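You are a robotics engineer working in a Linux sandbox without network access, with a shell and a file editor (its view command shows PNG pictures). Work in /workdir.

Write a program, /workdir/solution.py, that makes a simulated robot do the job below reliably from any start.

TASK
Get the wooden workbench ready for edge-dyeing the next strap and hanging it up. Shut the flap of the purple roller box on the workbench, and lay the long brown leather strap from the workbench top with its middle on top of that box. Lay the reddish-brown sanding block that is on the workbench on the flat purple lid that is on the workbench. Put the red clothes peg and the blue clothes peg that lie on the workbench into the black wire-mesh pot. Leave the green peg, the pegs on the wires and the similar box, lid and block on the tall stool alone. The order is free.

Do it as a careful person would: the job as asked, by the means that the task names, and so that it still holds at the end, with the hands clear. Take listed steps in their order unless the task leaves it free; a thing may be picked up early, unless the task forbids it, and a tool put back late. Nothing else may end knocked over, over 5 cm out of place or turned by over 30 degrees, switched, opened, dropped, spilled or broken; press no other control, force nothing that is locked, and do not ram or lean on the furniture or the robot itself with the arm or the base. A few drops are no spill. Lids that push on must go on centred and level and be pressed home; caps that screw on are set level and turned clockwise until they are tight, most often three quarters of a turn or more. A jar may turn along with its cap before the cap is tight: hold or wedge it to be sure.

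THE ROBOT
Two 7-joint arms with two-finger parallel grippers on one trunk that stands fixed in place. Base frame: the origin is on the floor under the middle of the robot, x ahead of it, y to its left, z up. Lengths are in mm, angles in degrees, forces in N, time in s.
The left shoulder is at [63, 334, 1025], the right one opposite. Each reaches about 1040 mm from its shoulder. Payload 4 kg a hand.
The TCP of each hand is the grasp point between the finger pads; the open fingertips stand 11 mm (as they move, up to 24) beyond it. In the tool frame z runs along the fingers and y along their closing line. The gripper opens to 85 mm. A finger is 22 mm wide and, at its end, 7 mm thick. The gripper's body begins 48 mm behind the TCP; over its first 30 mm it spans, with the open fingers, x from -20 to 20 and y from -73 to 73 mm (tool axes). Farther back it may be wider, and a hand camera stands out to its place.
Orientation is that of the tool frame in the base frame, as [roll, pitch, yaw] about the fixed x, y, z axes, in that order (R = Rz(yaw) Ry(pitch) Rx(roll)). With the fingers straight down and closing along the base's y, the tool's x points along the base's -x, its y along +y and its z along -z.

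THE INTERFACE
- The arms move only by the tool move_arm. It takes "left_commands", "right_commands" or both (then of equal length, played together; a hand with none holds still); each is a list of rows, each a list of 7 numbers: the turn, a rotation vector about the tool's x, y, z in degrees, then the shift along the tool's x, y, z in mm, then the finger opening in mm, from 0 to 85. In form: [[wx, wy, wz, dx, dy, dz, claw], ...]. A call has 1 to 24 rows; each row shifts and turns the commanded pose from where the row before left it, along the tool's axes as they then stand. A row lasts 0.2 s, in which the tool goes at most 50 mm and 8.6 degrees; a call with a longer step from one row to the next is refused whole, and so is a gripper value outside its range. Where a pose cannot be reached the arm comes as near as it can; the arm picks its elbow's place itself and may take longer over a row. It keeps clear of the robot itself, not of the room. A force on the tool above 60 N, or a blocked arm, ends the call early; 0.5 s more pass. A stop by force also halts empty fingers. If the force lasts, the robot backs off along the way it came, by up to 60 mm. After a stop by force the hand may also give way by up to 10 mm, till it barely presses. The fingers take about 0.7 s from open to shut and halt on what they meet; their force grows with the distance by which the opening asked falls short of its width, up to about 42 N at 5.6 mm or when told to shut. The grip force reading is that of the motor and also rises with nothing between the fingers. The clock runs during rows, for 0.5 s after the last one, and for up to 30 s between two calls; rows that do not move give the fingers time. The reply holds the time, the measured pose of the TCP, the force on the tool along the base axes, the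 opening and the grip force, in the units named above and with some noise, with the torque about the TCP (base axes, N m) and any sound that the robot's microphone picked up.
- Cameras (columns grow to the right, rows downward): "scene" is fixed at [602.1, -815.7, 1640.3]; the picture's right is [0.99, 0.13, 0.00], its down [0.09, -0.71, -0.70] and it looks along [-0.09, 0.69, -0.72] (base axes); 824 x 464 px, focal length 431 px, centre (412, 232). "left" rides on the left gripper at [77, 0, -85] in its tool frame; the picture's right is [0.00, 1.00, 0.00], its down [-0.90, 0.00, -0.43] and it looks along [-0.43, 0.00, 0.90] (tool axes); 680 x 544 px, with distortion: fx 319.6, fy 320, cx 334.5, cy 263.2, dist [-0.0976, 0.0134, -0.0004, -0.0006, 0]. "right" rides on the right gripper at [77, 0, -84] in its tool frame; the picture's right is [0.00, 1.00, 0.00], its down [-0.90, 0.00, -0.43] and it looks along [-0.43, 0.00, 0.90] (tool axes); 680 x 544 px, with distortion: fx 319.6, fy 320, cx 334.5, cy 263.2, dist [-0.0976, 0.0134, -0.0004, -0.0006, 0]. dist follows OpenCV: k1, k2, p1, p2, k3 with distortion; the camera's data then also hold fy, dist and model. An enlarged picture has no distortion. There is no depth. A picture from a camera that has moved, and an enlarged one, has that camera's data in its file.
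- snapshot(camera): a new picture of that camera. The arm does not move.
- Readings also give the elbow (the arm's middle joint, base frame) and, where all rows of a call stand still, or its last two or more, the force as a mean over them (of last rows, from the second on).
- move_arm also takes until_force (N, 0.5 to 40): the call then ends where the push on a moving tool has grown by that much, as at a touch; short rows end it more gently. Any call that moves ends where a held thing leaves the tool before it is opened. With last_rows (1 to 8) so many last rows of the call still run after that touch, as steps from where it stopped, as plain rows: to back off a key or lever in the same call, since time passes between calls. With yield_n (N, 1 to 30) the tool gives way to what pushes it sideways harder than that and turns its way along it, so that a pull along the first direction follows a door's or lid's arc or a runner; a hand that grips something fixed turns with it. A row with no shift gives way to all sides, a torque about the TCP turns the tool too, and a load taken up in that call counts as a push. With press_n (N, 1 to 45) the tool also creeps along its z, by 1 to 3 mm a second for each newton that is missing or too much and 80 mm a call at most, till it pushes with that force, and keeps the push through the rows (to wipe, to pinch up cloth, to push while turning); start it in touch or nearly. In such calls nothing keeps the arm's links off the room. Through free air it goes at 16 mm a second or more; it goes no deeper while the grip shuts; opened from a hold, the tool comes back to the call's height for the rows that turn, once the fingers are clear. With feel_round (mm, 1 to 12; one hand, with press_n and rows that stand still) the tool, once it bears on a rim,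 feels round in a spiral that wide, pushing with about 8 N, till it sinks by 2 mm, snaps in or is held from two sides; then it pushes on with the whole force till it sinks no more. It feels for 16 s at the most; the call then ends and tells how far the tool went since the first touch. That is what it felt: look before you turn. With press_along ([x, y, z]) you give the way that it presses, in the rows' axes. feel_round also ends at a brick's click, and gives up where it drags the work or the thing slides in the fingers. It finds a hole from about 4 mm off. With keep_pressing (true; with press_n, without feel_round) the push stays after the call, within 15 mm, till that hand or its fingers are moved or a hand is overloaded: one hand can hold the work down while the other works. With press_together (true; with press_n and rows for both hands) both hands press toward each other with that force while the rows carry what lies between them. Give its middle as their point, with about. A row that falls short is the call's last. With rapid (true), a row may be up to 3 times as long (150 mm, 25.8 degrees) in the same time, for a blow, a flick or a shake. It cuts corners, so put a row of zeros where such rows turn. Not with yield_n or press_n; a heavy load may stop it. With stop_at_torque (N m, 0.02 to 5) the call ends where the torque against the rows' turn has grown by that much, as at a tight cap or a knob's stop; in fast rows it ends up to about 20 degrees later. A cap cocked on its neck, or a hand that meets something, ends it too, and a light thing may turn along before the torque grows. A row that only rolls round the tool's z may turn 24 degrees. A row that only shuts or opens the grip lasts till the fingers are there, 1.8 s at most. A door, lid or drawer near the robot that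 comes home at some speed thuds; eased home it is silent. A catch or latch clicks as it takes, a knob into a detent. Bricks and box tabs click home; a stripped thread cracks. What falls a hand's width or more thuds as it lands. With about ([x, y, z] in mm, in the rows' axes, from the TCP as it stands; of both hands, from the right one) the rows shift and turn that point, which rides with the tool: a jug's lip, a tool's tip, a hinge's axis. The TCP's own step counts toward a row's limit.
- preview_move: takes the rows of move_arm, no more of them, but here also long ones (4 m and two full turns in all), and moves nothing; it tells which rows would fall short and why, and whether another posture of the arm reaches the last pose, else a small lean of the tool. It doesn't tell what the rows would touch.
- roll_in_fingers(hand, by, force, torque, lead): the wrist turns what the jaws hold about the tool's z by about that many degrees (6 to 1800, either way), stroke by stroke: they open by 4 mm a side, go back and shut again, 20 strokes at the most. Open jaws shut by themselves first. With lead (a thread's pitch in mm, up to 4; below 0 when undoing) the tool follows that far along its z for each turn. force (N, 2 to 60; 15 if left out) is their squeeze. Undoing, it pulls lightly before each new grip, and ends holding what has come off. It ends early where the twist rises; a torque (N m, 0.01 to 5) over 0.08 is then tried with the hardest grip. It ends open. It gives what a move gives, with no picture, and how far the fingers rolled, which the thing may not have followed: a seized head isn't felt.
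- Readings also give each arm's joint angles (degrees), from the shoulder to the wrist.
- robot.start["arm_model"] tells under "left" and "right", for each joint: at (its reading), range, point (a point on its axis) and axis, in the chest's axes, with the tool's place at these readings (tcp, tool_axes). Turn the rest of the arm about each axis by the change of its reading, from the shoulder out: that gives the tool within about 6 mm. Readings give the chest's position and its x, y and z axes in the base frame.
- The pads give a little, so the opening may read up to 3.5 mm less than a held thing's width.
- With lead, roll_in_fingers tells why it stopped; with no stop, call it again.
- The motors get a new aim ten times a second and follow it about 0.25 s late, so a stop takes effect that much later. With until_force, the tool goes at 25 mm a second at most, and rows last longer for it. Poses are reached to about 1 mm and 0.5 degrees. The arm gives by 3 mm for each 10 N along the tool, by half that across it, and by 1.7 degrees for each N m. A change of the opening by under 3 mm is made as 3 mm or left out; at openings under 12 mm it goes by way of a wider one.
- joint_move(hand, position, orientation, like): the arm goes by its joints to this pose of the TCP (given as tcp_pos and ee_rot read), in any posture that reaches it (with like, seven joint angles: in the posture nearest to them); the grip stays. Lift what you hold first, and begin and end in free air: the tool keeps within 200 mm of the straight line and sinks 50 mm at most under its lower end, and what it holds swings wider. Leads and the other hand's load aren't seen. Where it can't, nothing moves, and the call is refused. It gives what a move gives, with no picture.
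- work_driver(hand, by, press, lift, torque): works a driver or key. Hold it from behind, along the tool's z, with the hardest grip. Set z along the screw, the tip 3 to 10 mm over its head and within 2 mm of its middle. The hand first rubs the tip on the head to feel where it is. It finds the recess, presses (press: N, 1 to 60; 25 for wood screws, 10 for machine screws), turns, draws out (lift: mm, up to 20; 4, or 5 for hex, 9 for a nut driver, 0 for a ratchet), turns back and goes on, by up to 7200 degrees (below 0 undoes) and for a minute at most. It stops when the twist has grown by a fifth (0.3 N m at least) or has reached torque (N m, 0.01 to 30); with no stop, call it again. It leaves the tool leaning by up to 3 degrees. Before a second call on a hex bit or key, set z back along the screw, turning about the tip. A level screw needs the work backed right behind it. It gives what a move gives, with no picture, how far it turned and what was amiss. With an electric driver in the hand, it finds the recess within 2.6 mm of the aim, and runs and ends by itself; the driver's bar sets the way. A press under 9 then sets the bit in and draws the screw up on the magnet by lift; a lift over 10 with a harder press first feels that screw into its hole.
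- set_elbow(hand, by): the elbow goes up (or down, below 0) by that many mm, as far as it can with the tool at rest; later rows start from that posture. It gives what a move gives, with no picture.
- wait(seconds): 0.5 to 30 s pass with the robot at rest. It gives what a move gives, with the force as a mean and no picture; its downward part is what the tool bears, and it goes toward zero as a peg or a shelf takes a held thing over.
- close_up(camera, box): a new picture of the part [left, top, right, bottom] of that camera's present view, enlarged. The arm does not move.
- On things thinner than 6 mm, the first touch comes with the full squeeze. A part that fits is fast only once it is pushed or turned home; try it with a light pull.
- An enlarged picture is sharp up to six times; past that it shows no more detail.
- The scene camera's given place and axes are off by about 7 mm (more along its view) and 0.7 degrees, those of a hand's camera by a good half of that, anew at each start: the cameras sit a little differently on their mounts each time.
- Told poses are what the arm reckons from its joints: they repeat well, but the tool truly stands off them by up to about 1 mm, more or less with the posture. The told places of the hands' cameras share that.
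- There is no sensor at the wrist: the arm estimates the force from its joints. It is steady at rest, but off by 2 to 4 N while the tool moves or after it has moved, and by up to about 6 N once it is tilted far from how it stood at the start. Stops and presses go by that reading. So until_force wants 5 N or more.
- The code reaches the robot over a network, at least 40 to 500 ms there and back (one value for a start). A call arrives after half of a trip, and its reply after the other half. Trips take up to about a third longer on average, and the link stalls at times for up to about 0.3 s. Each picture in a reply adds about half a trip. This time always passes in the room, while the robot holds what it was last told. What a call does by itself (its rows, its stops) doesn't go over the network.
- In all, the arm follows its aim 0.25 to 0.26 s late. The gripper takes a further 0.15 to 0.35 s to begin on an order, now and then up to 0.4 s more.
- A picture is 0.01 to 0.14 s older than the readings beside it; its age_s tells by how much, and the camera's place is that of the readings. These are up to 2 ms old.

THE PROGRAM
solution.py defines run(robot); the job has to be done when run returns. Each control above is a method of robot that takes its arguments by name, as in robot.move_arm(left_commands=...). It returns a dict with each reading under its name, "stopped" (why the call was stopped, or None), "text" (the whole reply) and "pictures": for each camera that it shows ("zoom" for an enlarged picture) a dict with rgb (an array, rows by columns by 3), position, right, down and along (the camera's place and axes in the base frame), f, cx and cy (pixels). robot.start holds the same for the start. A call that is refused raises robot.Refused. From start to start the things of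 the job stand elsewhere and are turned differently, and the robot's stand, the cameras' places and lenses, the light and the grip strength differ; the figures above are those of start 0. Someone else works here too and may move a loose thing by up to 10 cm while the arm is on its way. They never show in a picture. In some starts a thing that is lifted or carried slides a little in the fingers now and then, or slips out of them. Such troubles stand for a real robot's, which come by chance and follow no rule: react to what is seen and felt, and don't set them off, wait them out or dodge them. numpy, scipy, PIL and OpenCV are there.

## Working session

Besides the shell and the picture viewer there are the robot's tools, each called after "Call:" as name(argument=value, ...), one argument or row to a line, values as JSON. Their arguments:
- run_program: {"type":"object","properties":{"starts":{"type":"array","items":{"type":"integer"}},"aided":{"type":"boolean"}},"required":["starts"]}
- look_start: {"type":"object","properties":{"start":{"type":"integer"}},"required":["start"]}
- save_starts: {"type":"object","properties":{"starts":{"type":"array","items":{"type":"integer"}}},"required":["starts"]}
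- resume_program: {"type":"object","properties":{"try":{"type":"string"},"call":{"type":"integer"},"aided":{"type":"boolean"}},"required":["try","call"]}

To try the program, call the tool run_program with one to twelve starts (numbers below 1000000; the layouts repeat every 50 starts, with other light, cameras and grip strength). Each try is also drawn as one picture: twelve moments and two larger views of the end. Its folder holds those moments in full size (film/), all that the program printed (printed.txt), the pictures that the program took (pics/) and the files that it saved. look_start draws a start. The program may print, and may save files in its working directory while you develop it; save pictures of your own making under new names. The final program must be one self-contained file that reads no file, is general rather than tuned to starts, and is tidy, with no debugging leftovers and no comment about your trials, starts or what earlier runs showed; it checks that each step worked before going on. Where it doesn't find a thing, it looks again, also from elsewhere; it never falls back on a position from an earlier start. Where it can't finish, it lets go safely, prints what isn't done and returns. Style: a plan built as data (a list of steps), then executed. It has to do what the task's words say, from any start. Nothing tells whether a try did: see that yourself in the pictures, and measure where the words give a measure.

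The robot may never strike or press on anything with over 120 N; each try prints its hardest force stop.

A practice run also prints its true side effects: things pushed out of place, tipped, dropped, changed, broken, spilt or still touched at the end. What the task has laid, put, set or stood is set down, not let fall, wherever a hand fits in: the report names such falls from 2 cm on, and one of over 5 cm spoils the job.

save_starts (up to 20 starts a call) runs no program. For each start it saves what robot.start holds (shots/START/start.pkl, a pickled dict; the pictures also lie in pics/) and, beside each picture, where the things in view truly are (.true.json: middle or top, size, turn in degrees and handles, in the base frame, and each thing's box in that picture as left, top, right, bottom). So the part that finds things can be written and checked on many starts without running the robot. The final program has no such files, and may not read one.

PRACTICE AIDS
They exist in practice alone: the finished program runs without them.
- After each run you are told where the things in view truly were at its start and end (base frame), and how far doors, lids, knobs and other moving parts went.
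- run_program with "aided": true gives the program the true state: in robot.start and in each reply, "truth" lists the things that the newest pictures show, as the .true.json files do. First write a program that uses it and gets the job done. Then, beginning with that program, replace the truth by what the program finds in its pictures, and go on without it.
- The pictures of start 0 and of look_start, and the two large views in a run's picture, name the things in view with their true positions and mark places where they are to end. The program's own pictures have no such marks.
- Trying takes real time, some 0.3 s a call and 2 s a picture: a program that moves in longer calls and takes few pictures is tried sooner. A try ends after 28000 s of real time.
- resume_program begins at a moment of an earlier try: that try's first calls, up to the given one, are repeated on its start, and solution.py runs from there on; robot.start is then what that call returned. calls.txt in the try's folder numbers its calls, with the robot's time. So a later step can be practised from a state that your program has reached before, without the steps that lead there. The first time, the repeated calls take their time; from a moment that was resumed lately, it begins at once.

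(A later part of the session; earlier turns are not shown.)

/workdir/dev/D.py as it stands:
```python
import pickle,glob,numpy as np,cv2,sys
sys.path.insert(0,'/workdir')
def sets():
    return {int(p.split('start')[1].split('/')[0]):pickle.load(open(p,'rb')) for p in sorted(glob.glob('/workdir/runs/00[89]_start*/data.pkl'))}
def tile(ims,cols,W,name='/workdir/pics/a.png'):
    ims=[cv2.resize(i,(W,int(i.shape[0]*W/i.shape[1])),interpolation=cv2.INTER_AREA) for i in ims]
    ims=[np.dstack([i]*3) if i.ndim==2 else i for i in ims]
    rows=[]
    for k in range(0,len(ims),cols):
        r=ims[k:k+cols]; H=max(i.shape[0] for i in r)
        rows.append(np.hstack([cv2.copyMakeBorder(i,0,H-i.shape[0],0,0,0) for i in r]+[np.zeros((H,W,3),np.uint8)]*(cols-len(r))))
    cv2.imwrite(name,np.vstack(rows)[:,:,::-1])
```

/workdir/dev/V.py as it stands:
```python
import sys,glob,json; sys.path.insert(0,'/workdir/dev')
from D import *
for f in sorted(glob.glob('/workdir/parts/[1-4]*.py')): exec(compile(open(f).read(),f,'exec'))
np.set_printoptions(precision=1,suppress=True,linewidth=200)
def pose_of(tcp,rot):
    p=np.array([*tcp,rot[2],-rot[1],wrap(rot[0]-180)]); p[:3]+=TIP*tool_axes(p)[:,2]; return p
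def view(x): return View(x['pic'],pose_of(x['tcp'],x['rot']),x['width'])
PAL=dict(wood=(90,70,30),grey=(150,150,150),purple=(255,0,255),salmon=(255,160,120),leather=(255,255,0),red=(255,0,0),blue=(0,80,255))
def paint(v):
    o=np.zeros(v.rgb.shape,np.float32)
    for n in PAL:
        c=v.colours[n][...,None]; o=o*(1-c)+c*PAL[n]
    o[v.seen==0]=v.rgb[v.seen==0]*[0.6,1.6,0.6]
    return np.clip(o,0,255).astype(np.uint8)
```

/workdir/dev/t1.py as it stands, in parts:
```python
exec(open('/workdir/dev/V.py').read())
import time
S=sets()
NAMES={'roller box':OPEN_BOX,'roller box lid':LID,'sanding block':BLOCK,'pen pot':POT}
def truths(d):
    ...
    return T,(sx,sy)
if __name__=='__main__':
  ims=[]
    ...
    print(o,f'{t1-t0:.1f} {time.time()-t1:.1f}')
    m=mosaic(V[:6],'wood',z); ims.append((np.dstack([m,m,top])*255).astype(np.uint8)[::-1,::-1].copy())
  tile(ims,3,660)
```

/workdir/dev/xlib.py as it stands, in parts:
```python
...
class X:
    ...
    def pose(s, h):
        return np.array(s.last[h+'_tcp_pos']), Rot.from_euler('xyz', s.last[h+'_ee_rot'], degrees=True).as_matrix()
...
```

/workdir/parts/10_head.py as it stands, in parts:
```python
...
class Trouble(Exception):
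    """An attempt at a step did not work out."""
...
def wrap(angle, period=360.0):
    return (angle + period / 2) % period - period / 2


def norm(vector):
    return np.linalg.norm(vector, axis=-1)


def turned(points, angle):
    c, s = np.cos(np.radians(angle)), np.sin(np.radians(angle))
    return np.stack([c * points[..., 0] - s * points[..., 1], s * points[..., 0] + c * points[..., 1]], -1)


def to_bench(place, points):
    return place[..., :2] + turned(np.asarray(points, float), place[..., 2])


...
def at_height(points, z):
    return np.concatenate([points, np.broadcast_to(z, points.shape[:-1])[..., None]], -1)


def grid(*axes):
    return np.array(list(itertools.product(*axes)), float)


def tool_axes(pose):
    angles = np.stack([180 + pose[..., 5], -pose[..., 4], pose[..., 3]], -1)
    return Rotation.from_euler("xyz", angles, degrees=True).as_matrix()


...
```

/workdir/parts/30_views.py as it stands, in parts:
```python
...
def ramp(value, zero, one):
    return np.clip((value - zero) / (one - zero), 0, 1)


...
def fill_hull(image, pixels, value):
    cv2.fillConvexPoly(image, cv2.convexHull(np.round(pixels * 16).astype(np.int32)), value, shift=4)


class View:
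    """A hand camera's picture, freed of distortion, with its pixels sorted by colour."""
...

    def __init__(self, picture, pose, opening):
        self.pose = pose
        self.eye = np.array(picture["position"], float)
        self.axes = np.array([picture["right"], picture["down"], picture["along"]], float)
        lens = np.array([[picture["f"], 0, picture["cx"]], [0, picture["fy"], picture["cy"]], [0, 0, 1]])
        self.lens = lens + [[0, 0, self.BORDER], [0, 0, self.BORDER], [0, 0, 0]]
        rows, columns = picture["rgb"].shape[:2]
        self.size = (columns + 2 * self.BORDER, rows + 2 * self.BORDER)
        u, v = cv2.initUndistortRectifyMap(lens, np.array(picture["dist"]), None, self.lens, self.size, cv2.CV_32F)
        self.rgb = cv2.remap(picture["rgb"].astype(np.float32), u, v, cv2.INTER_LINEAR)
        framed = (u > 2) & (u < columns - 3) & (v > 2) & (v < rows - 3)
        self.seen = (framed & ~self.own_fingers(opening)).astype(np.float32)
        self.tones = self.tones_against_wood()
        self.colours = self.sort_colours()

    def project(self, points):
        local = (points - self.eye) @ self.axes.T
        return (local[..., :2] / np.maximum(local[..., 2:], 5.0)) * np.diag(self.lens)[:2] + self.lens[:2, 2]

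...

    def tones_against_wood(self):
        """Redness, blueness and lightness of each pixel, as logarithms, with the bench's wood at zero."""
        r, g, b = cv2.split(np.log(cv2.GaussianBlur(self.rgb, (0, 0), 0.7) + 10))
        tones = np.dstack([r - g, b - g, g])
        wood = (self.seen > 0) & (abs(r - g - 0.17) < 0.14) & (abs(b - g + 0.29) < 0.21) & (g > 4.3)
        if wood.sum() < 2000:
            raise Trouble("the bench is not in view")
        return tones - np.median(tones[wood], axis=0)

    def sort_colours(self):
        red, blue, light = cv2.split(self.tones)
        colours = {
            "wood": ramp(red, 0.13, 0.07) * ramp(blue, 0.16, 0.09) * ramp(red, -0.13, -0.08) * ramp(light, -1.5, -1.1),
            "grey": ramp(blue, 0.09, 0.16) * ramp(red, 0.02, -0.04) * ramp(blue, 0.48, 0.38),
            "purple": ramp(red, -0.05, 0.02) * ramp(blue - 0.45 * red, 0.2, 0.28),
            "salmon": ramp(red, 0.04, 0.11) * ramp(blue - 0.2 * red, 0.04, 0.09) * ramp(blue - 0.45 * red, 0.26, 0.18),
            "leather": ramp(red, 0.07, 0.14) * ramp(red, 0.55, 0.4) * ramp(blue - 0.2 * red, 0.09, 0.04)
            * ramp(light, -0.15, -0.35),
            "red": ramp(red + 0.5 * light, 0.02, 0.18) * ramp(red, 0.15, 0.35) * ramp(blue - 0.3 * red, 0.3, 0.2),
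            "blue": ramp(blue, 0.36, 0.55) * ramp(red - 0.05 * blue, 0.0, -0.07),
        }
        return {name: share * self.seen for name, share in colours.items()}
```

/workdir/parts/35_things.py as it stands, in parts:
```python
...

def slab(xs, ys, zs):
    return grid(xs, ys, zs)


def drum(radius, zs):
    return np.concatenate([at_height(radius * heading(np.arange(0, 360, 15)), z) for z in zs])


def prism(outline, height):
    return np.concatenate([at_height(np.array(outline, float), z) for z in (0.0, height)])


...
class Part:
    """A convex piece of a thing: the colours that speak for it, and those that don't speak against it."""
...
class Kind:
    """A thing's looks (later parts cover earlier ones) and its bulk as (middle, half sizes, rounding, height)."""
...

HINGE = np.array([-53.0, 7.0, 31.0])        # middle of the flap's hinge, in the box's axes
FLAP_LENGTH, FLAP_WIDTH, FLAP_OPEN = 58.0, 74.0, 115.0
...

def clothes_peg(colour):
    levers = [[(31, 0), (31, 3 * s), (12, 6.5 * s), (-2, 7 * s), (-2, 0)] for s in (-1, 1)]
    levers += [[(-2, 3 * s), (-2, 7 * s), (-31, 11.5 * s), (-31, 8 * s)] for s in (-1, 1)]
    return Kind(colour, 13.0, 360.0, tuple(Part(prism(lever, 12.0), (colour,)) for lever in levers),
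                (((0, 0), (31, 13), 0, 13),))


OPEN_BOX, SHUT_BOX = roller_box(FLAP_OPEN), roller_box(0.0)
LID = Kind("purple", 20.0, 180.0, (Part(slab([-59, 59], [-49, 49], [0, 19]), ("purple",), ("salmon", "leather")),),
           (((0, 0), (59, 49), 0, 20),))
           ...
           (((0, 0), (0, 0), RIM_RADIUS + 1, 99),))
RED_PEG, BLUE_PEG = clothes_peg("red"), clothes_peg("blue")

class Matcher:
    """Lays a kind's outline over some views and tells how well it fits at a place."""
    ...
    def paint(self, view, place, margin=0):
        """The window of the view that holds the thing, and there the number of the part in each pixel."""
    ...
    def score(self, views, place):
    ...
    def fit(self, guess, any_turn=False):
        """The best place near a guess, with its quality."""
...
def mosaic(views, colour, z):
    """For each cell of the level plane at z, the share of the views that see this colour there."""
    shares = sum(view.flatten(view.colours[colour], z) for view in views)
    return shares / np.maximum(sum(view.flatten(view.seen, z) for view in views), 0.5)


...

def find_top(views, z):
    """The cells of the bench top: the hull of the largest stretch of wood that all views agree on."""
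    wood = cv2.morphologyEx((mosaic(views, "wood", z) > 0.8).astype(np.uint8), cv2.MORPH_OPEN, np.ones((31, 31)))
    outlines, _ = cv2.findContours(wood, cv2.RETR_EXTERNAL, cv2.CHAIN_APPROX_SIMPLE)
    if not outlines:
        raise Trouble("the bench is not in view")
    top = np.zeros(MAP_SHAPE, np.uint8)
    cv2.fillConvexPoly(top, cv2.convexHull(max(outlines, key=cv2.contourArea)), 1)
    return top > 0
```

View /workdir/pics/a.png

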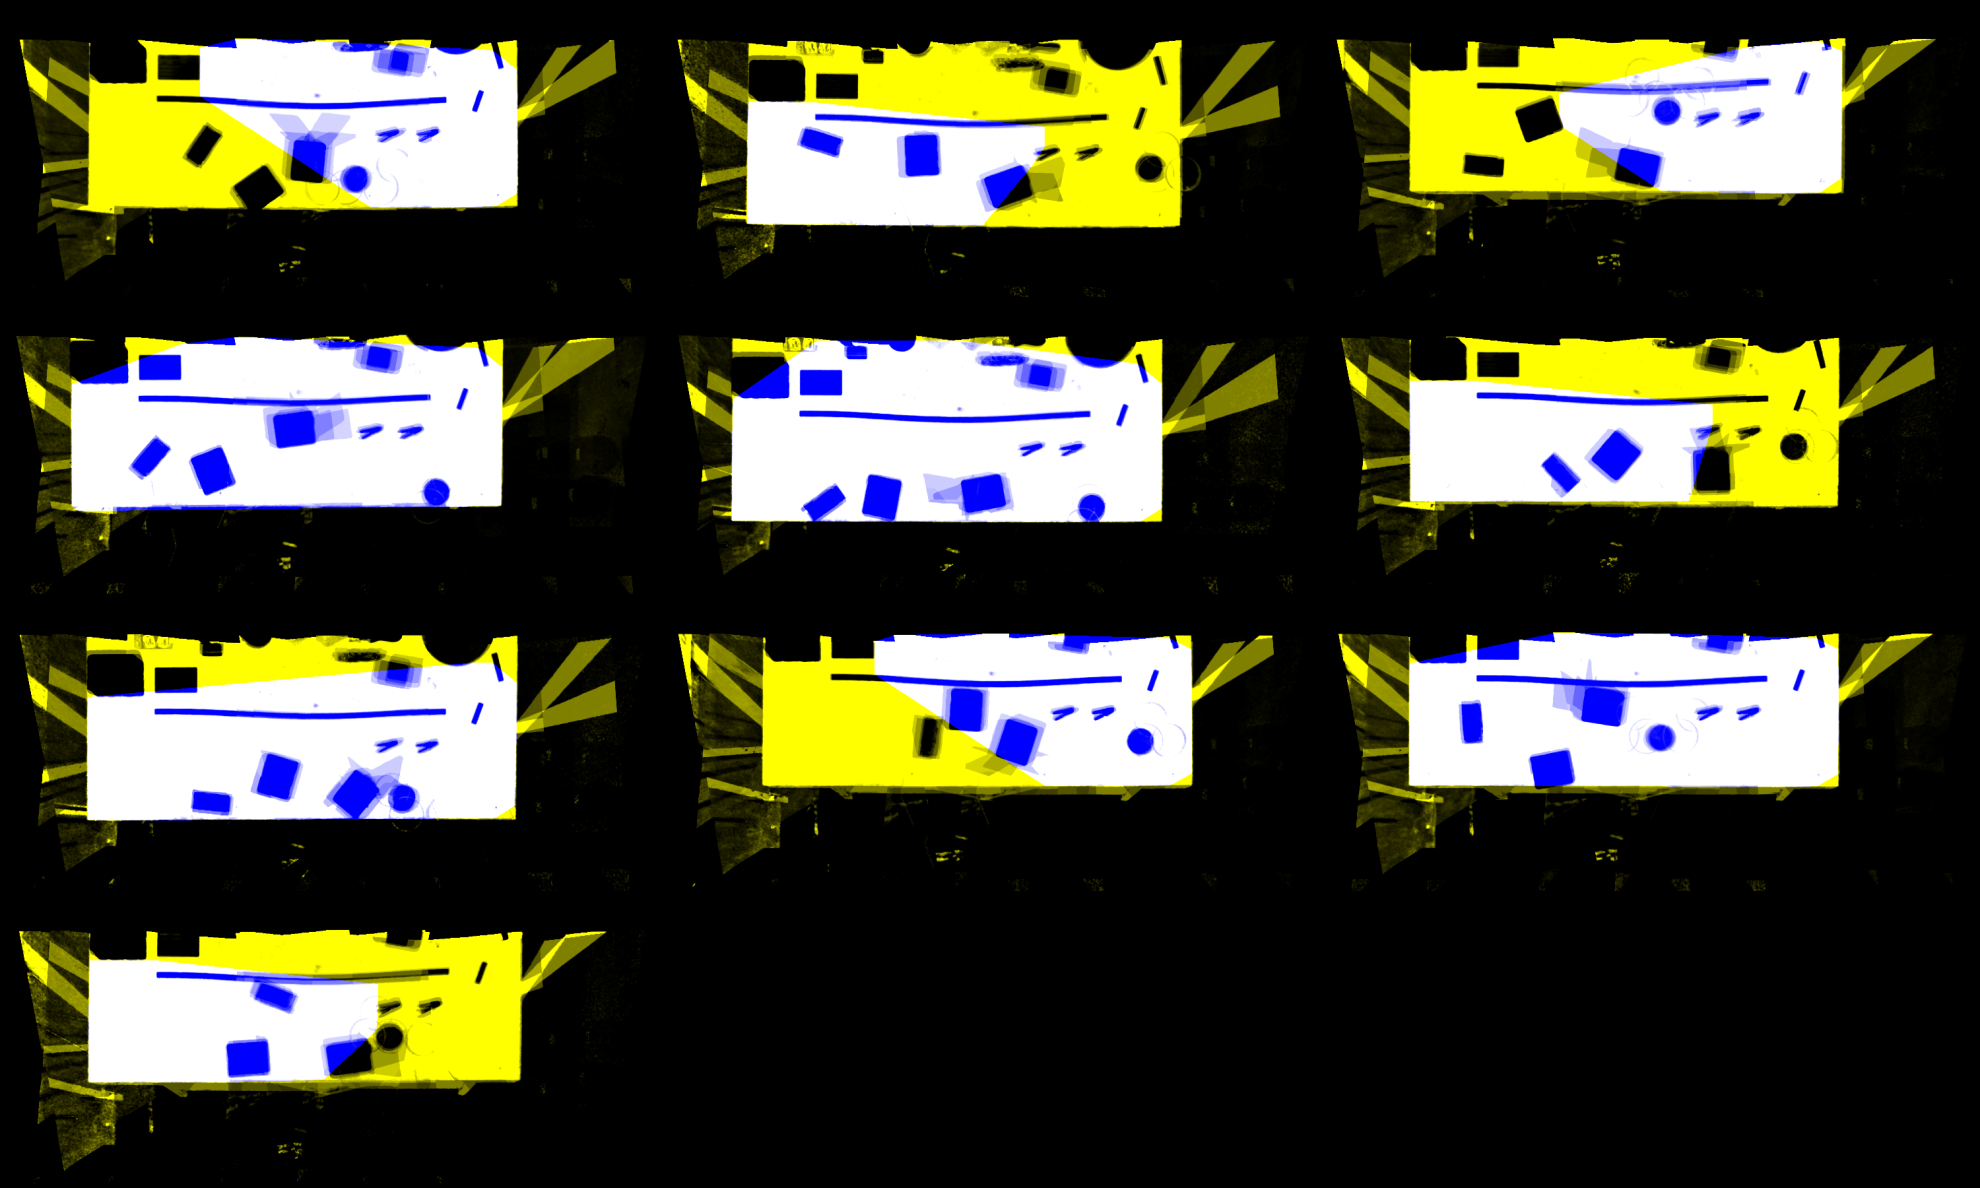

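```bash
cd /workdir && python3 - <<'EOF'
s=open('parts/35_things.py').read()
i=s.index('def find_top')
s=s[:i]+'''def find_top(views, z):
    """The cells of the bench top: the largest stretch of wood that all views agree on, with its gaps filled."""
    top = (mosaic(views, "wood", z) > 0.7).astype(np.uint8)
    top = cv2.morphologyEx(top, cv2.MORPH_OPEN, np.ones((9, 9)))
    labels, count = ndimage.label(top)
    if count == 0:
        raise Trouble("the bench is not in view")
    top = (labels == np.argmax(np.bincount(labels[top > 0]))).astype(np.uint8)
    for operation in (cv2.MORPH_CLOSE, cv2.MORPH_OPEN):
        top = cv2.morphologyEx(top, operation, np.ones((121, 121)), borderValue=0)
    return top > 0
'''
open('parts/35_things.py','w').write(s)
s=open('dev/t1.py').read()
s=s.replace("    m=mosaic(V[:6],'wood',z)","""    o='    hover '
    for x,v in list(zip(d['data'],V))[6:]:
        if x['tag'].startswith('peg'):
            n=min(('red','blue'),key=lambda n:norm(T[n][1][:2]-v.pose[:2]))
        else: n=x['tag']
        K,p=T[n]; q,g=Matcher(K,[v],800.).fit(p+[7,-6,5]); e=q-p; e[2]=wrap(e[2],K.symmetry or 1e-3); e[:2]=turned(e[:2],-v.pose[3])
        o+=f'| {x["hand"][0]} {n[-4:]} {e[0]:.1f},{e[1]:.1f},{e[2]:.0f} q{g:.2f} '
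    print(o)
    m=mosaic(V[:6],'wood',z)""")
open('dev/t1.py','w').write(s)
EOF
python3 dev/t1.py
```

```text
 1 z 799.0 edge -8 | lock 2.7,-0.6,1 q0.76 |  lid -0.7,-0.2,-0 q0.87 |  pot -1.0,-0.5,-0 q0.65 |  box -0.7,0.1,-1 q0.70 | red 2.1,-0.8,2 q0.54 | blue 0.4,-1.3,1 q0.52  4.2 2.6
    hover | l lock 0.7,-1.3,0 q0.87 | l  lid 2.0,-0.9,0 q0.88 | r blue 1.0,0.1,1 q0.40 | r  pot 0.4,-0.3,-0 q0.68 | r red 2.0,0.1,0 q0.48 | l  box 2.9,0.4,-2 q0.67 
 0 z 798.0 edge -14 | lock -0.8,4.8,-0 q0.73 |  lid -4.9,6.1,-1 q0.86 |  pot -48.5,415.0,0 q0.44 |  box -5.6,9.5,-2 q0.60 | red -3.7,-1.9,2 q0.51 | blue -4.6,3.1,2 q0.54  4.5 2.4
    hover | l lock -3.8,4.0,-0 q0.77 | l  lid -2.0,3.4,0 q0.79 | r blue -2.7,-1.2,1 q0.32 | r  pot -4.1,1.7,-0 q0.42 | r red -0.1,-1.7,0 q0.36 | r  box -1.3,-1.0,-1 q0.84 
15 z 797.0 edge -8 | lock -0.0,-1.1,0 q0.70 |  lid -4.9,0.3,-1 q0.79 |  pot 2.0,4.5,0 q0.47 |  box -3.4,3.8,-2 q0.53 | red 2.2,-5.5,0 q0.61 | blue 1.3,-1.1,3 q0.45  4.6 2.2
    hover | l lock -7.0,0.7,-0 q0.79 | l  lid -3.9,4.3,0 q0.74 | r blue -0.2,-3.3,0 q0.53 | r  pot -3.0,-2.3,-0 q0.69 | r red -0.6,-3.9,0 q0.58 | r  box -0.8,-4.3,-2 q0.83 
19 z 795.5 edge -10 | lock -3.6,3.1,1 q0.67 |  lid -1.9,1.7,0 q0.84 |  pot -5.0,2.0,0 q0.46 |  box -281.3,187.6,-8 q0.61 | red 0.8,0.1,0 q0.56 | blue 0.9,2.9,0 q0.60  4.2 2.1
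    hover | l lock -5.7,-0.1,0 q0.77 | l  lid -3.3,1.9,0 q0.76 | r blue -1.8,-0.1,-1 q0.17 | r  pot -2.5,-1.0,-0 q0.30 | r red -0.6,-2.5,4 q-0.04 | l  box -4.4,1.6,-1 q0.61 
 3 z 798.0 edge -10 | lock -2.4,5.8,0 q0.74 |  lid -0.5,2.8,1 q0.85 |  pot -2.0,0.0,0 q0.59 |  box -2.8,2.0,-1 q0.57 | red -0.9,-1.2,0 q0.64 | blue -0.4,-0.1,1 q0.64  4.5 2.2
    hover | l lock -1.5,1.4,0 q0.83 | l  lid -0.1,1.2,1 q0.82 | r blue -1.5,0.0,0 q0.29 | r  pot -2.0,-0.5,-0 q0.31 | r red -0.0,-0.5,0 q0.16 | r  box 0.1,-1.9,-1 q0.81 
52 z 803.0 edge -8 | lock 10.2,5.7,-1 q0.62 |  lid 3.7,3.5,0 q0.78 |  pot -4.5,-5.5,0 q0.52 |  box -1.5,-1.0,-2 q0.47 | red -2.5,-4.6,0 q0.80 | blue 2.3,-0.5,-8 q-0.14  4.6 2.0
    hover | l lock 2.4,0.5,0 q0.77 | l  lid 3.5,-1.0,0 q0.76 | r blue -1.4,-4.4,0 q0.37 | r  pot -4.1,-4.9,-0 q0.56 | r red -0.9,-4.8,-0 q0.37 | r  box -1.3,-3.9,-2 q0.77 
55 z 803.0 edge -8 | lock -2.6,4.2,-0 q0.75 |  lid 0.5,3.6,-1 q0.88 |  pot -2.5,4.0,0 q0.54 |  box 0.2,3.0,-2 q0.74 | red -1.2,3.4,1 q0.62 | blue 0.3,1.2,0 q0.61  4.6 2.4
    hover | l lock -0.3,3.0,-0 q0.93 | l  lid 0.7,2.9,-0 q0.92 | r blue -1.6,4.1,0 q0.13 | r  pot -2.0,4.2,-0 q0.50 | r red -0.1,4.1,-0 q-0.02 | r  box -1.5,5.1,-2 q0.73 
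61 z 798.0 edge -12 | lock -1.2,5.4,0 q0.64 |  lid -3.1,5.0,0 q0.87 |  pot -2.0,3.5,0 q0.58 |  box -4.2,4.0,-1 q0.69 | red -1.8,2.5,0 q0.82 | blue -2.1,2.8,0 q0.73  4.4 2.9
    hover | l lock -2.1,4.1,0 q0.87 | l  lid -0.5,3.8,1 q0.85 | r blue -1.3,0.8,1 q0.52 | r  pot -1.8,0.6,-0 q0.68 | r red -0.8,0.8,0 q0.61 | r  box -1.6,-0.2,-1 q0.71 
 8 z 796.0 edge -12 | lock -1.4,-0.2,0 q0.63 |  lid -2.4,2.5,0 q0.88 |  pot -2.5,2.5,0 q0.57 |  box -4.2,2.2,-1 q0.66 | red -1.9,-1.5,0 q0.76 | blue -1.9,-1.1,1 q0.64  4.5 2.4
    hover | l lock -4.1,-0.2,0 q0.79 | l  lid -3.1,-0.0,0 q0.82 | r blue -2.4,-3.9,1 q0.31 | r  pot -2.3,-2.0,-0 q0.71 | r red -1.2,-3.6,0 q0.37 | l  box -3.0,1.0,-3 q0.56 
 9 z 798.5 edge -8 | lock 3.8,-1.7,0 q0.53 |  lid 1.5,0.6,0 q0.84 |  pot 5.5,-3.5,0 q0.56 |  box -140.1,401.0,-162 q0.51 | red 9.4,-6.8,1 q0.78 | blue 8.0,-6.0,0 q0.20  4.5 2.6
    hover | l lock -1.3,-0.5,0 q0.68 | l  lid 0.2,-0.6,0 q0.83 | r blue 4.6,-4.1,0 q0.55 | r  pot 4.2,-3.2,-0 q0.77 | r red 3.9,-3.2,0 q0.57 | r  box 3.1,-3.8,-1 q0.67 
```

View /workdir/pics/a.png

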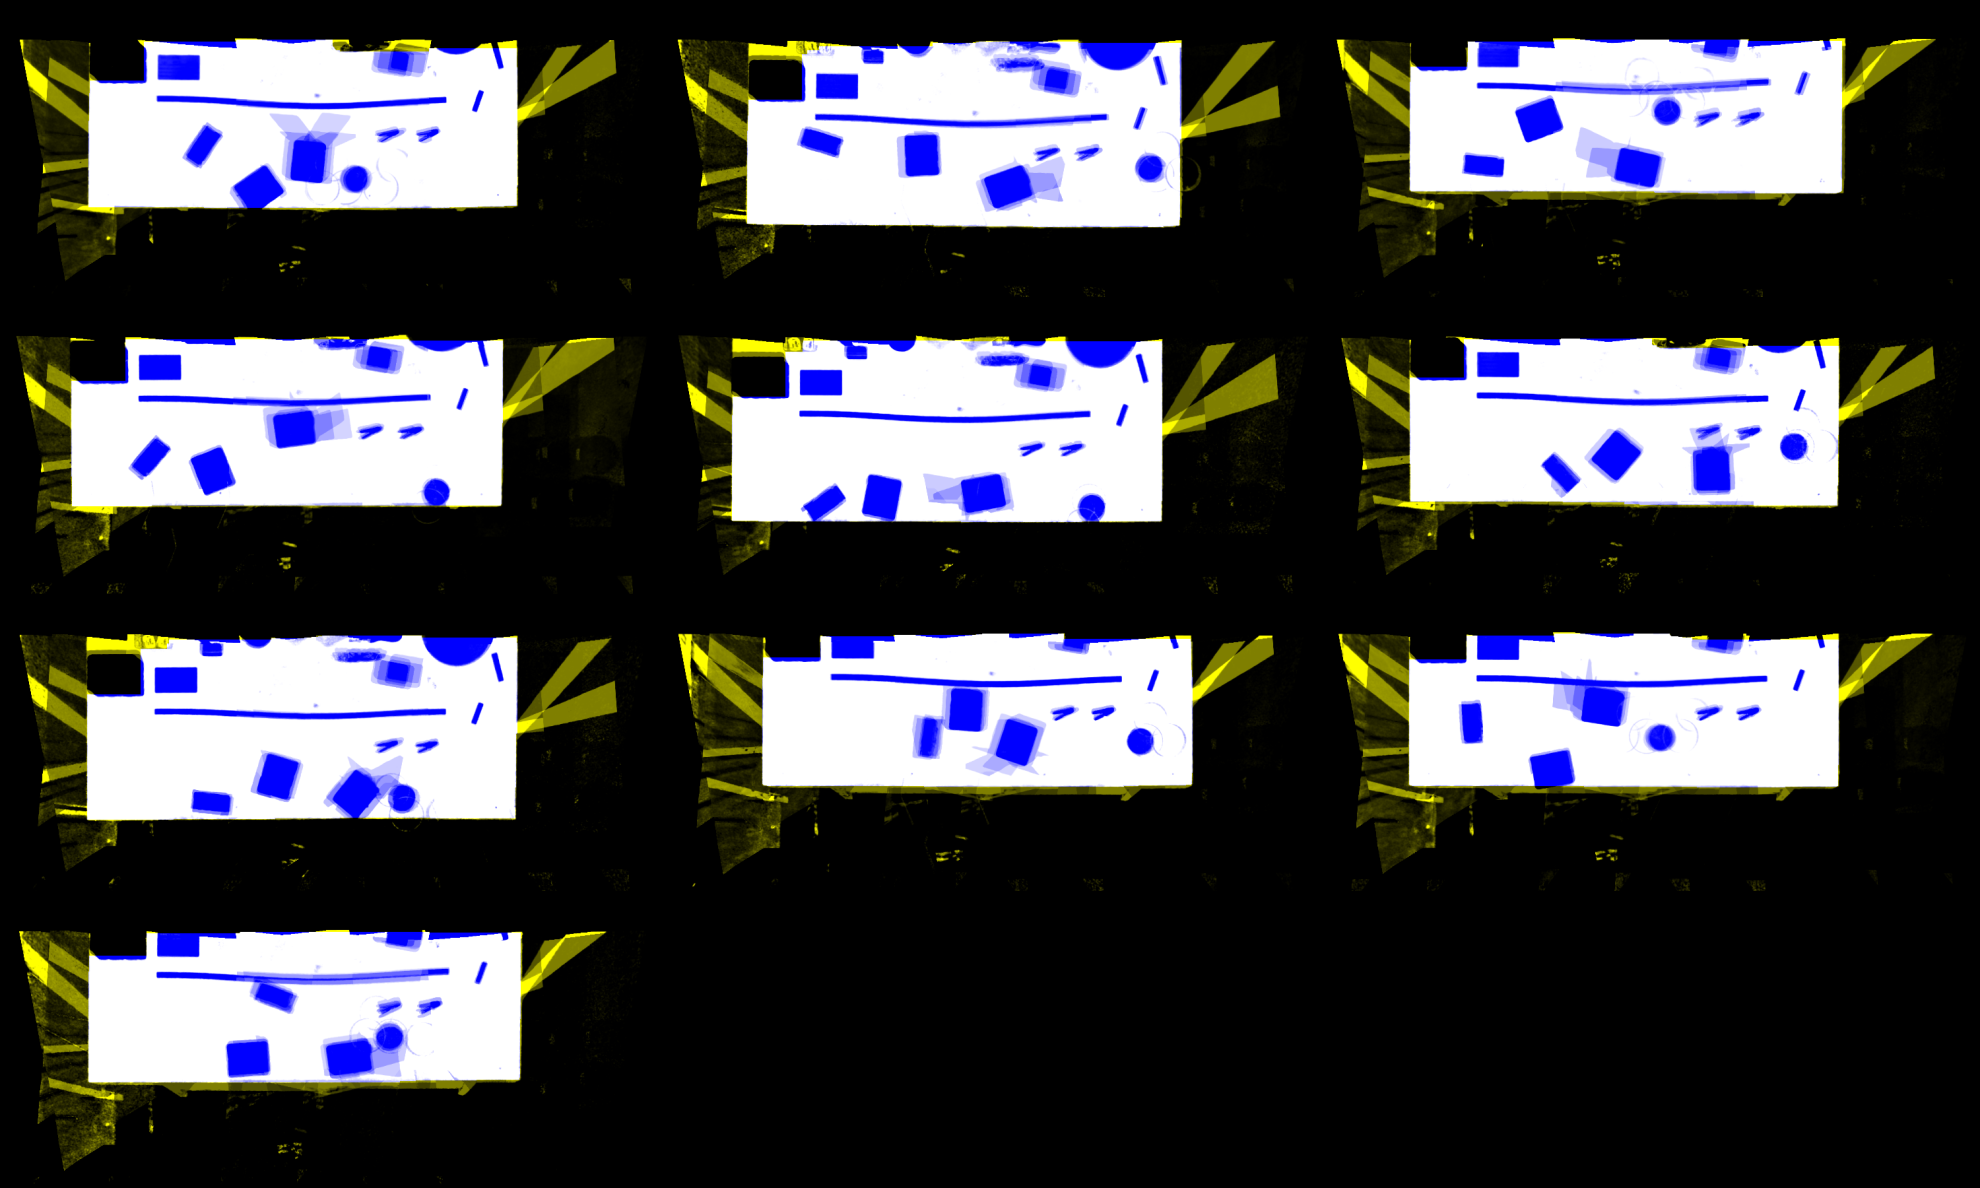

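```bash
cd /workdir && cat > dev/t2.py <<'EOF'
exec(open('/workdir/dev/t1.py').read().split("if __name__")[0])
ims=[]
def crop(v,K,p,z=800.):
    M=Matcher(K,[v],z); q,g=M.fit(p); w,l=M.paint(v,q,14)
    a=np.clip(v.rgb[w],0,255).astype(np.uint8); b=paint(v)[w].copy()
    e=cv2.morphologyEx(l,cv2.MORPH_GRADIENT,np.ones((2,2)))>0; b[e]=255
    n=max(a.shape[:2]); f=lambda a:cv2.resize(cv2.copyMakeBorder(a,0,n-a.shape[0],0,n-a.shape[1],0),(240,240),interpolation=cv2.INTER_NEAREST)
    a,b=f(a),f(b); cv2.putText(a,f'{g:.2f}',(3,15),0,.6,(0,255,0),2)
    print(np.round(np.percentile(v.tones[w][l==l.max()],[10,50,90],axis=0).T*100).astype(int).tolist())
    return np.hstack([a,b])
if __name__=='__main__':
  for k in (19,55,3,0):
    d=S[k]; T,_=truths(d)
    for x in d['data'][6:]:
        v=view(x)
        if x['tag'].startswith('peg'): n=min(('red','blue'),key=lambda n:norm(T[n][1][:2]-v.pose[:2]))
        elif x['tag'] in('pen pot','roller box'): n=x['tag']
        else: continue
        print(k,n,end=' '); ims.append(crop(v,*T[n]))
  tile(ims,4,480)
EOF
python3 dev/t2.py
```

```text
19 blue [[-13, -11, -7], [33, 43, 48], [-18, 8, 16]]
19 pen pot [[-9, -9, -7], [14, 16, 17], [-72, -25, -1]]
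19 red [[10, 17, 26], [9, 19, 22], [-23, 9, 21]]
19 roller box [[-7, 13, 30], [19, 43, 55], [-103, -95, -63]]
55 blue [[-13, -10, -6], [35, 42, 47], [-19, 12, 25]]
55 pen pot [[-11, -10, -8], [16, 18, 19], [-50, -4, 13]]
55 red [[10, 17, 26], [12, 19, 21], [-23, 10, 21]]
55 roller box [[-9, 15, 33], [26, 51, 64], [-103, -93, -68]]
3 blue [[-13, -11, -5], [35, 45, 51], [-28, 11, 25]]
3 pen pot [[-10, -9, -6], [14, 17, 18], [-85, -46, -13]]
3 red [[12, 21, 32], [12, 19, 22], [-24, 7, 22]]
3 roller box [[-7, -3, 27], [8, 14, 58], [-156, -98, -72]]
0 blue [[-13, -11, -7], [37, 46, 49], [-11, 14, 25]]
0 pen pot [[-9, -8, -6], [13, 16, 17], [-98, -61, -47]]
0 red [[20, 27, 35], [14, 19, 21], [-18, 6, 18]]
0 roller box [[-8, 15, 31], [27, 46, 58], [-116, -107, -85]]
```

View /workdir/pics/a.png

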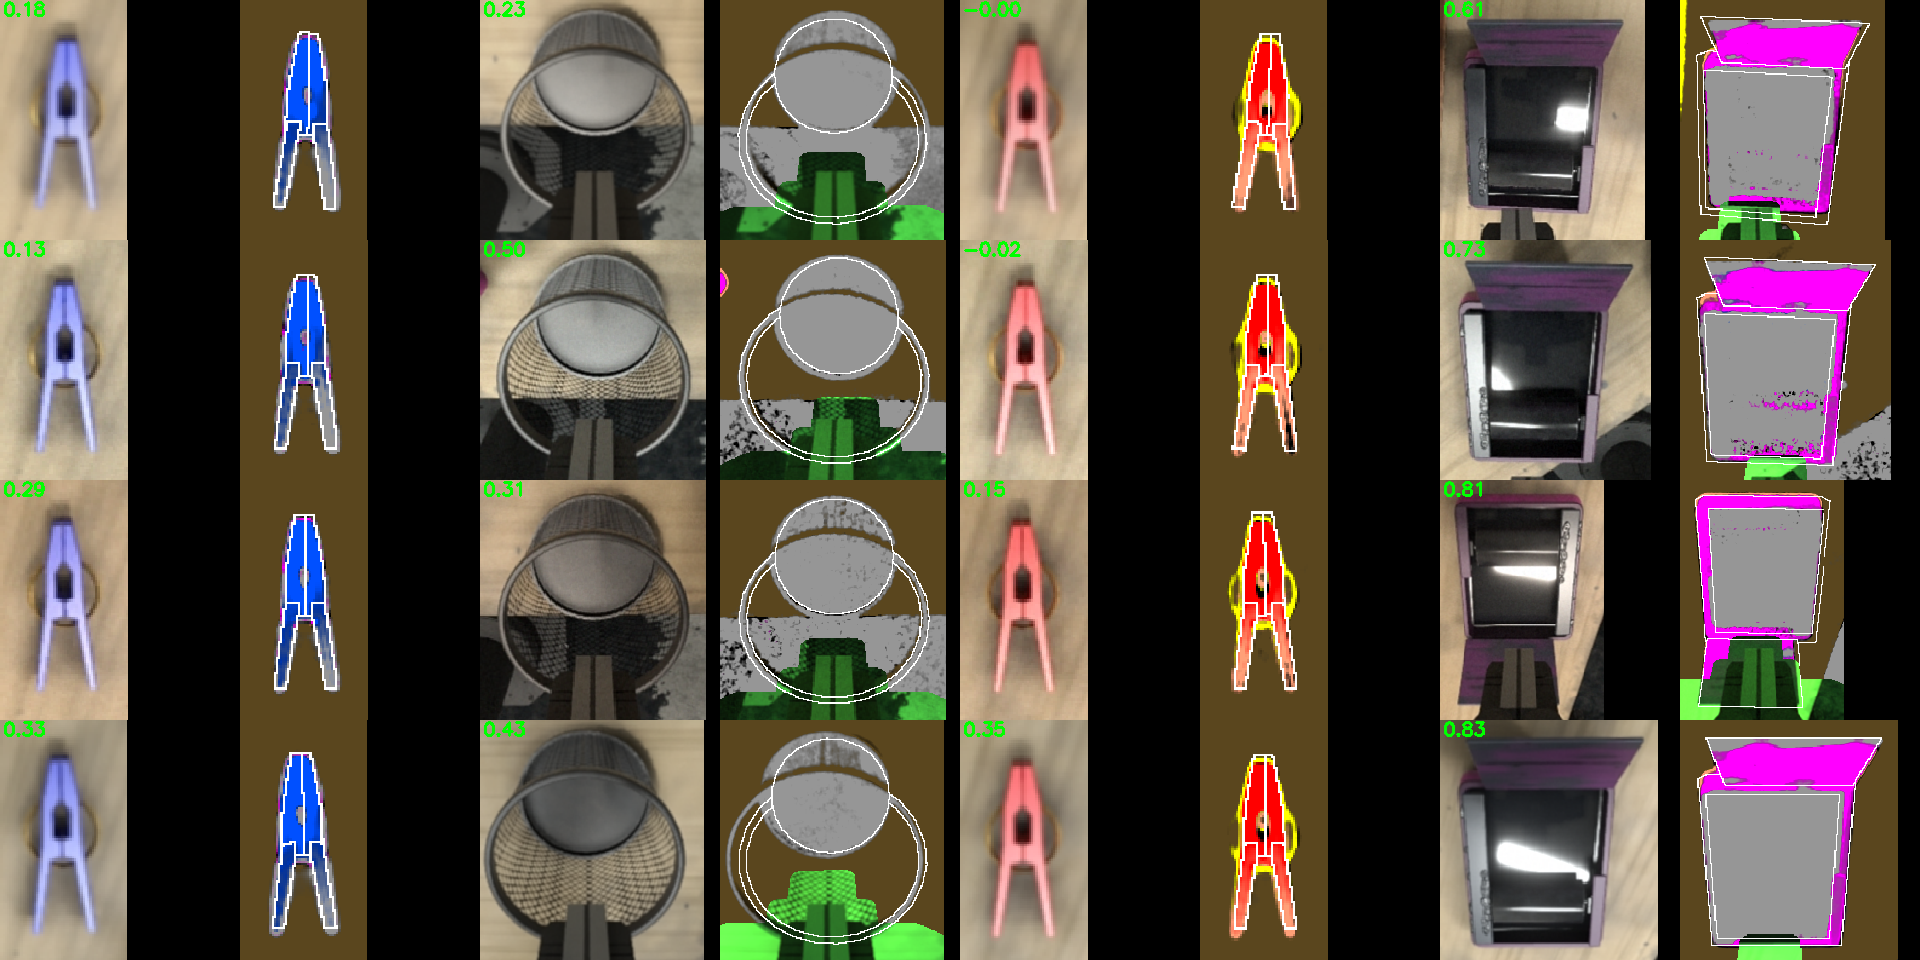

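```bash
cd /workdir && python3 - <<'EOF'
s=open('parts/30_views.py').read()
s=s.replace('''    def __init__(self, picture, pose, opening):
        self.pose = pose
        self.eye = np.array(picture["position"], float)
''','''    def __init__(self, picture, pose, opening, mount_error):
        self.pose = pose
        self.eye = picture["position"] + tool_axes(pose) @ mount_error
''')
s=s.replace('''"blue": ramp(blue, 0.36, 0.55) * ramp(red - 0.05 * blue, 0.0, -0.07),''','''"blue": ramp(blue + 0.12 * np.minimum(light, 0), 0.26, 0.4) * ramp(red - 0.05 * blue, 0.0, -0.07),''')
s=s.replace('''    def tones_against_wood(self):''','''    def mount_error(self):
        """How the camera sits off its told place, from where the shut fingertips show against the bare bench."""
        axes = tool_axes(self.pose)
        tips = self.project(self.pose[:3] + grid([-11, 11], [-7, 7], [0, -30]) @ axes.T)
        edge = self.pose[:3] + axes @ [11, 0, 0]
        corner = np.round(self.project(edge)).astype(int) - [30, 14]
        pattern = np.ones((26, 61), np.uint8)
        fill_hull(pattern, tips - corner, 0)
        window = self.tones[corner[1] - 25:corner[1] + 51, corner[0] - 25:corner[0] + 86, 2]
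        matches = cv2.matchTemplate(np.maximum(window, -1.0), pattern.astype(np.float32), cv2.TM_CCOEFF_NORMED)
        _, best, _, at = cv2.minMaxLoc(matches)
        if best < 0.75:
            raise Trouble("the fingertips do not stand out against the bench")
        shift = np.subtract(at, 25) / np.diag(self.lens)[:2] * ((edge - self.eye) @ self.axes[2])
        return -shift @ self.axes[:2] @ axes

    def tones_against_wood(self):''')
open('parts/30_views.py','w').write(s)
s=open('dev/V.py').read()
s=s.replace("def view(x): return View(x['pic'],pose_of(x['tcp'],x['rot']),x['width'])","def view(x,m=np.zeros(3)): return View(x['pic'],pose_of(x['tcp'],x['rot']),x['width'],m)")
open('dev/V.py','w').write(s)
EOF
cat > dev/t3.py <<'EOF'
exec(open('/workdir/dev/t1.py').read().split("if __name__")[0])
ims=[]
for k,d in S.items():
    T,_=truths(d); o=f'{k} '
    for x in d['data'][6:]:
        if x['width']<2:
            try: m=view(x).mount_error(); o+=f"{x['hand'][0]} {x['tag']} {m} "
            except Trouble: o+=f"{x['hand'][0]} {x['tag']} fail "
    print(o)
    x=[x for x in d['data'] if x['tag']=='roller box'][0]; v=view(x); p=T['roller box'][1]
    U,W=np.meshgrid(np.arange(-100,70,.4),np.arange(60,-60,-.4))
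    P=at_height(to_bench(p,np.stack([U,W],-1)),832.); uv=v.project(P).astype(np.float32)
    im=np.clip(cv2.remap(v.rgb,uv[...,0],uv[...,1],cv2.INTER_CUBIC)*1.5,0,255).astype(np.uint8)
    for u in (-56,0,56): im[::4,int((u+100)/.4)]=(0,255,0)
    for w in (-46,0,46): im[int((60-w)/.4),::4]=(0,255,0)
    ims.append(im)
tile(ims,4,480)
EOF
python3 dev/t3.py
```

```text
1 r pen pot [ 1.4 -0.8  0.7] l roller box [ 1.8 -2.4  0.8] 
0 r pen pot fail r roller box [ 7.5 -1.6  3.6] 
15 r pen pot fail r roller box fail 
19 r pen pot fail l roller box fail 
3 r pen pot fail r roller box fail 
52 r pen pot [ 5.8 -4.8  2.7] r roller box [ 5.7 -4.4  2.7] 
55 r pen pot fail r roller box fail 
61 r pen pot [ 3.2 -1.6  1.5] r roller box fail 
8 r pen pot [ 3.6 -4.4  1.7] l roller box [ 2.9 -0.4  1.4] 
9 r pen pot [-1.1 -3.2 -0.5] r roller box fail 
```

View /workdir/pics/a.png

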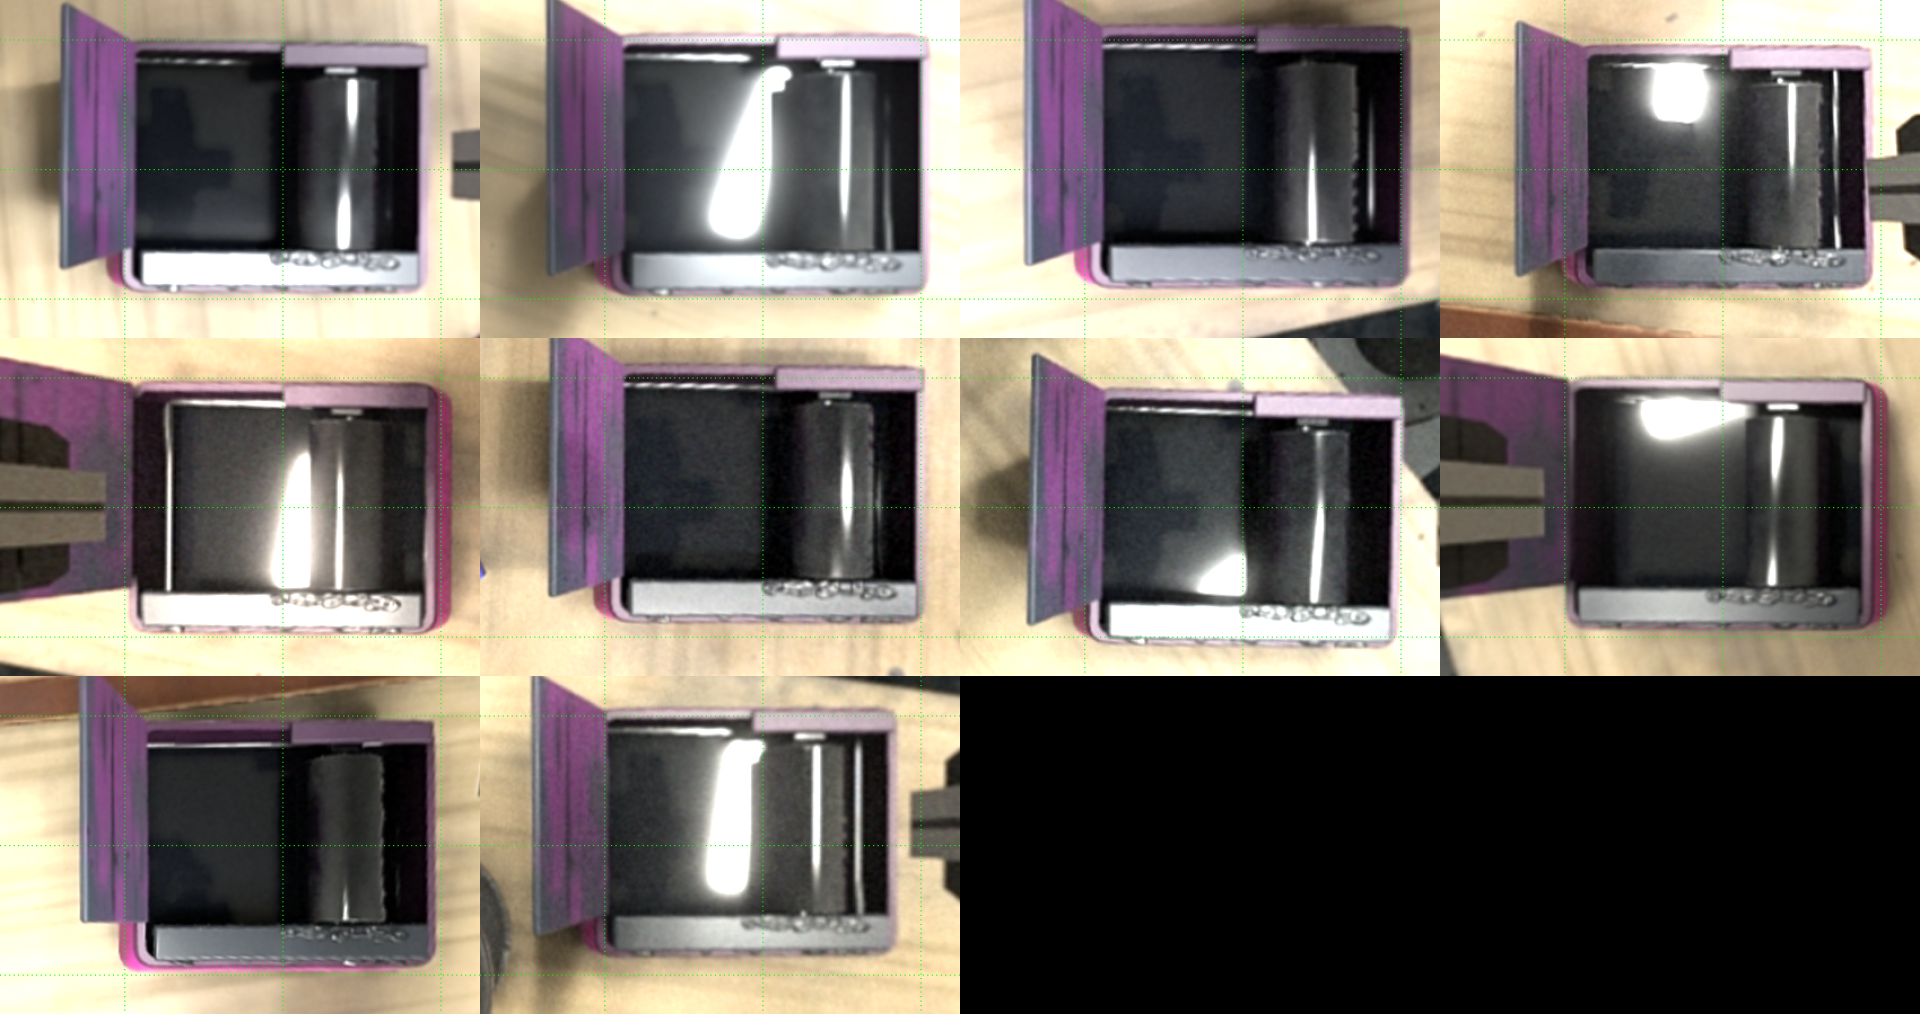

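```bash
cd /workdir && python3 - <<'EOF'
s=open('parts/35_things.py').read()
s=s.replace('''def slab(xs, ys, zs):
    return grid(xs, ys, zs)


''','').replace('slab(','grid(')
s=s.replace("Part(grid([-56, 56], [-46, 46], [0, 31]), (\"purple\",), (\"grey\", \"leather\"))","Part(grid([-55, 54], [-44, 46], [0, 31]), (\"purple\",), (\"grey\", \"leather\"))")
s=s.replace("grid([-47, 50], [-42, 37], [32])","grid([-50, 49], [-41, 38], [31])")
s=s.replace("HINGE = np.array([-53.0, 7.0, 31.0])","HINGE = np.array([-53.0, 8.0, 31.0])")
s=s.replace('''def clothes_peg(colour):''','''def clothes_peg(shows, allows):''')
s=s.replace('''    return Kind(colour, 13.0, 360.0, tuple(Part(prism(lever, 12.0), (colour,)) for lever in levers),''','''    return Kind(shows[0], 13.0, 360.0, tuple(Part(prism(lever, 12.0), shows, allows) for lever in levers),''')
s=s.replace('''RED_PEG, BLUE_PEG = clothes_peg("red"), clothes_peg("blue")''','''RED_PEG, BLUE_PEG = clothes_peg(("red", "salmon"), ("leather",)), clothes_peg(("blue",), ("purple",))''')
s=s.replace('''("purple",), ("salmon", "leather")),),''','''("purple", "salmon"), ("leather",)),),''')
open('parts/35_things.py','w').write(s)
EOF
cat > dev/t4.py <<'EOF'
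exec(open('/workdir/dev/t1.py').read().split("if __name__")[0])
def mk(ro,ri,h,rb,hb): return Kind("grey",98.,0.,(Part(drum(ro,[h-1,h+1]),("grey",),("purple","leather")),Part(drum(ri,[h])),Part(drum(rb,[0,hb]),("grey","red","blue"),("purple",))),())
HV=[(view(x),truths(d)[0]['pen pot'][1]) for d in S.values() for x in d['data'] if x['tag']=='pen pot']
def tot(a):
    K=mk(*a); s=0
    for v,p in HV:
        M=Matcher(K,[v],800.); q,g=M.fit(p); s+=M.score([v],q)
    return s
a=np.array([42.5,39.5,97,39.5,5.]); b=tot(a)
for st in (1,.5,.5):
    for i in range(5):
        if i==2: continue
        for sg in (1,-1):
            while True:
                t=a.copy(); t[i]+=sg*st*(3 if i==4 else 1); s=tot(t)
                if s>b: a,b=t,s
                else: break
    print(a,b)
EOF
python3 dev/t4.py
```

```text
[41.5 38.5 97.  41.5  5. ] 73545.87
[40.5 38.5 97.  41.5  6.5] 74284.93
[40.5 38.5 97.  41.5  6.5] 74284.93
```

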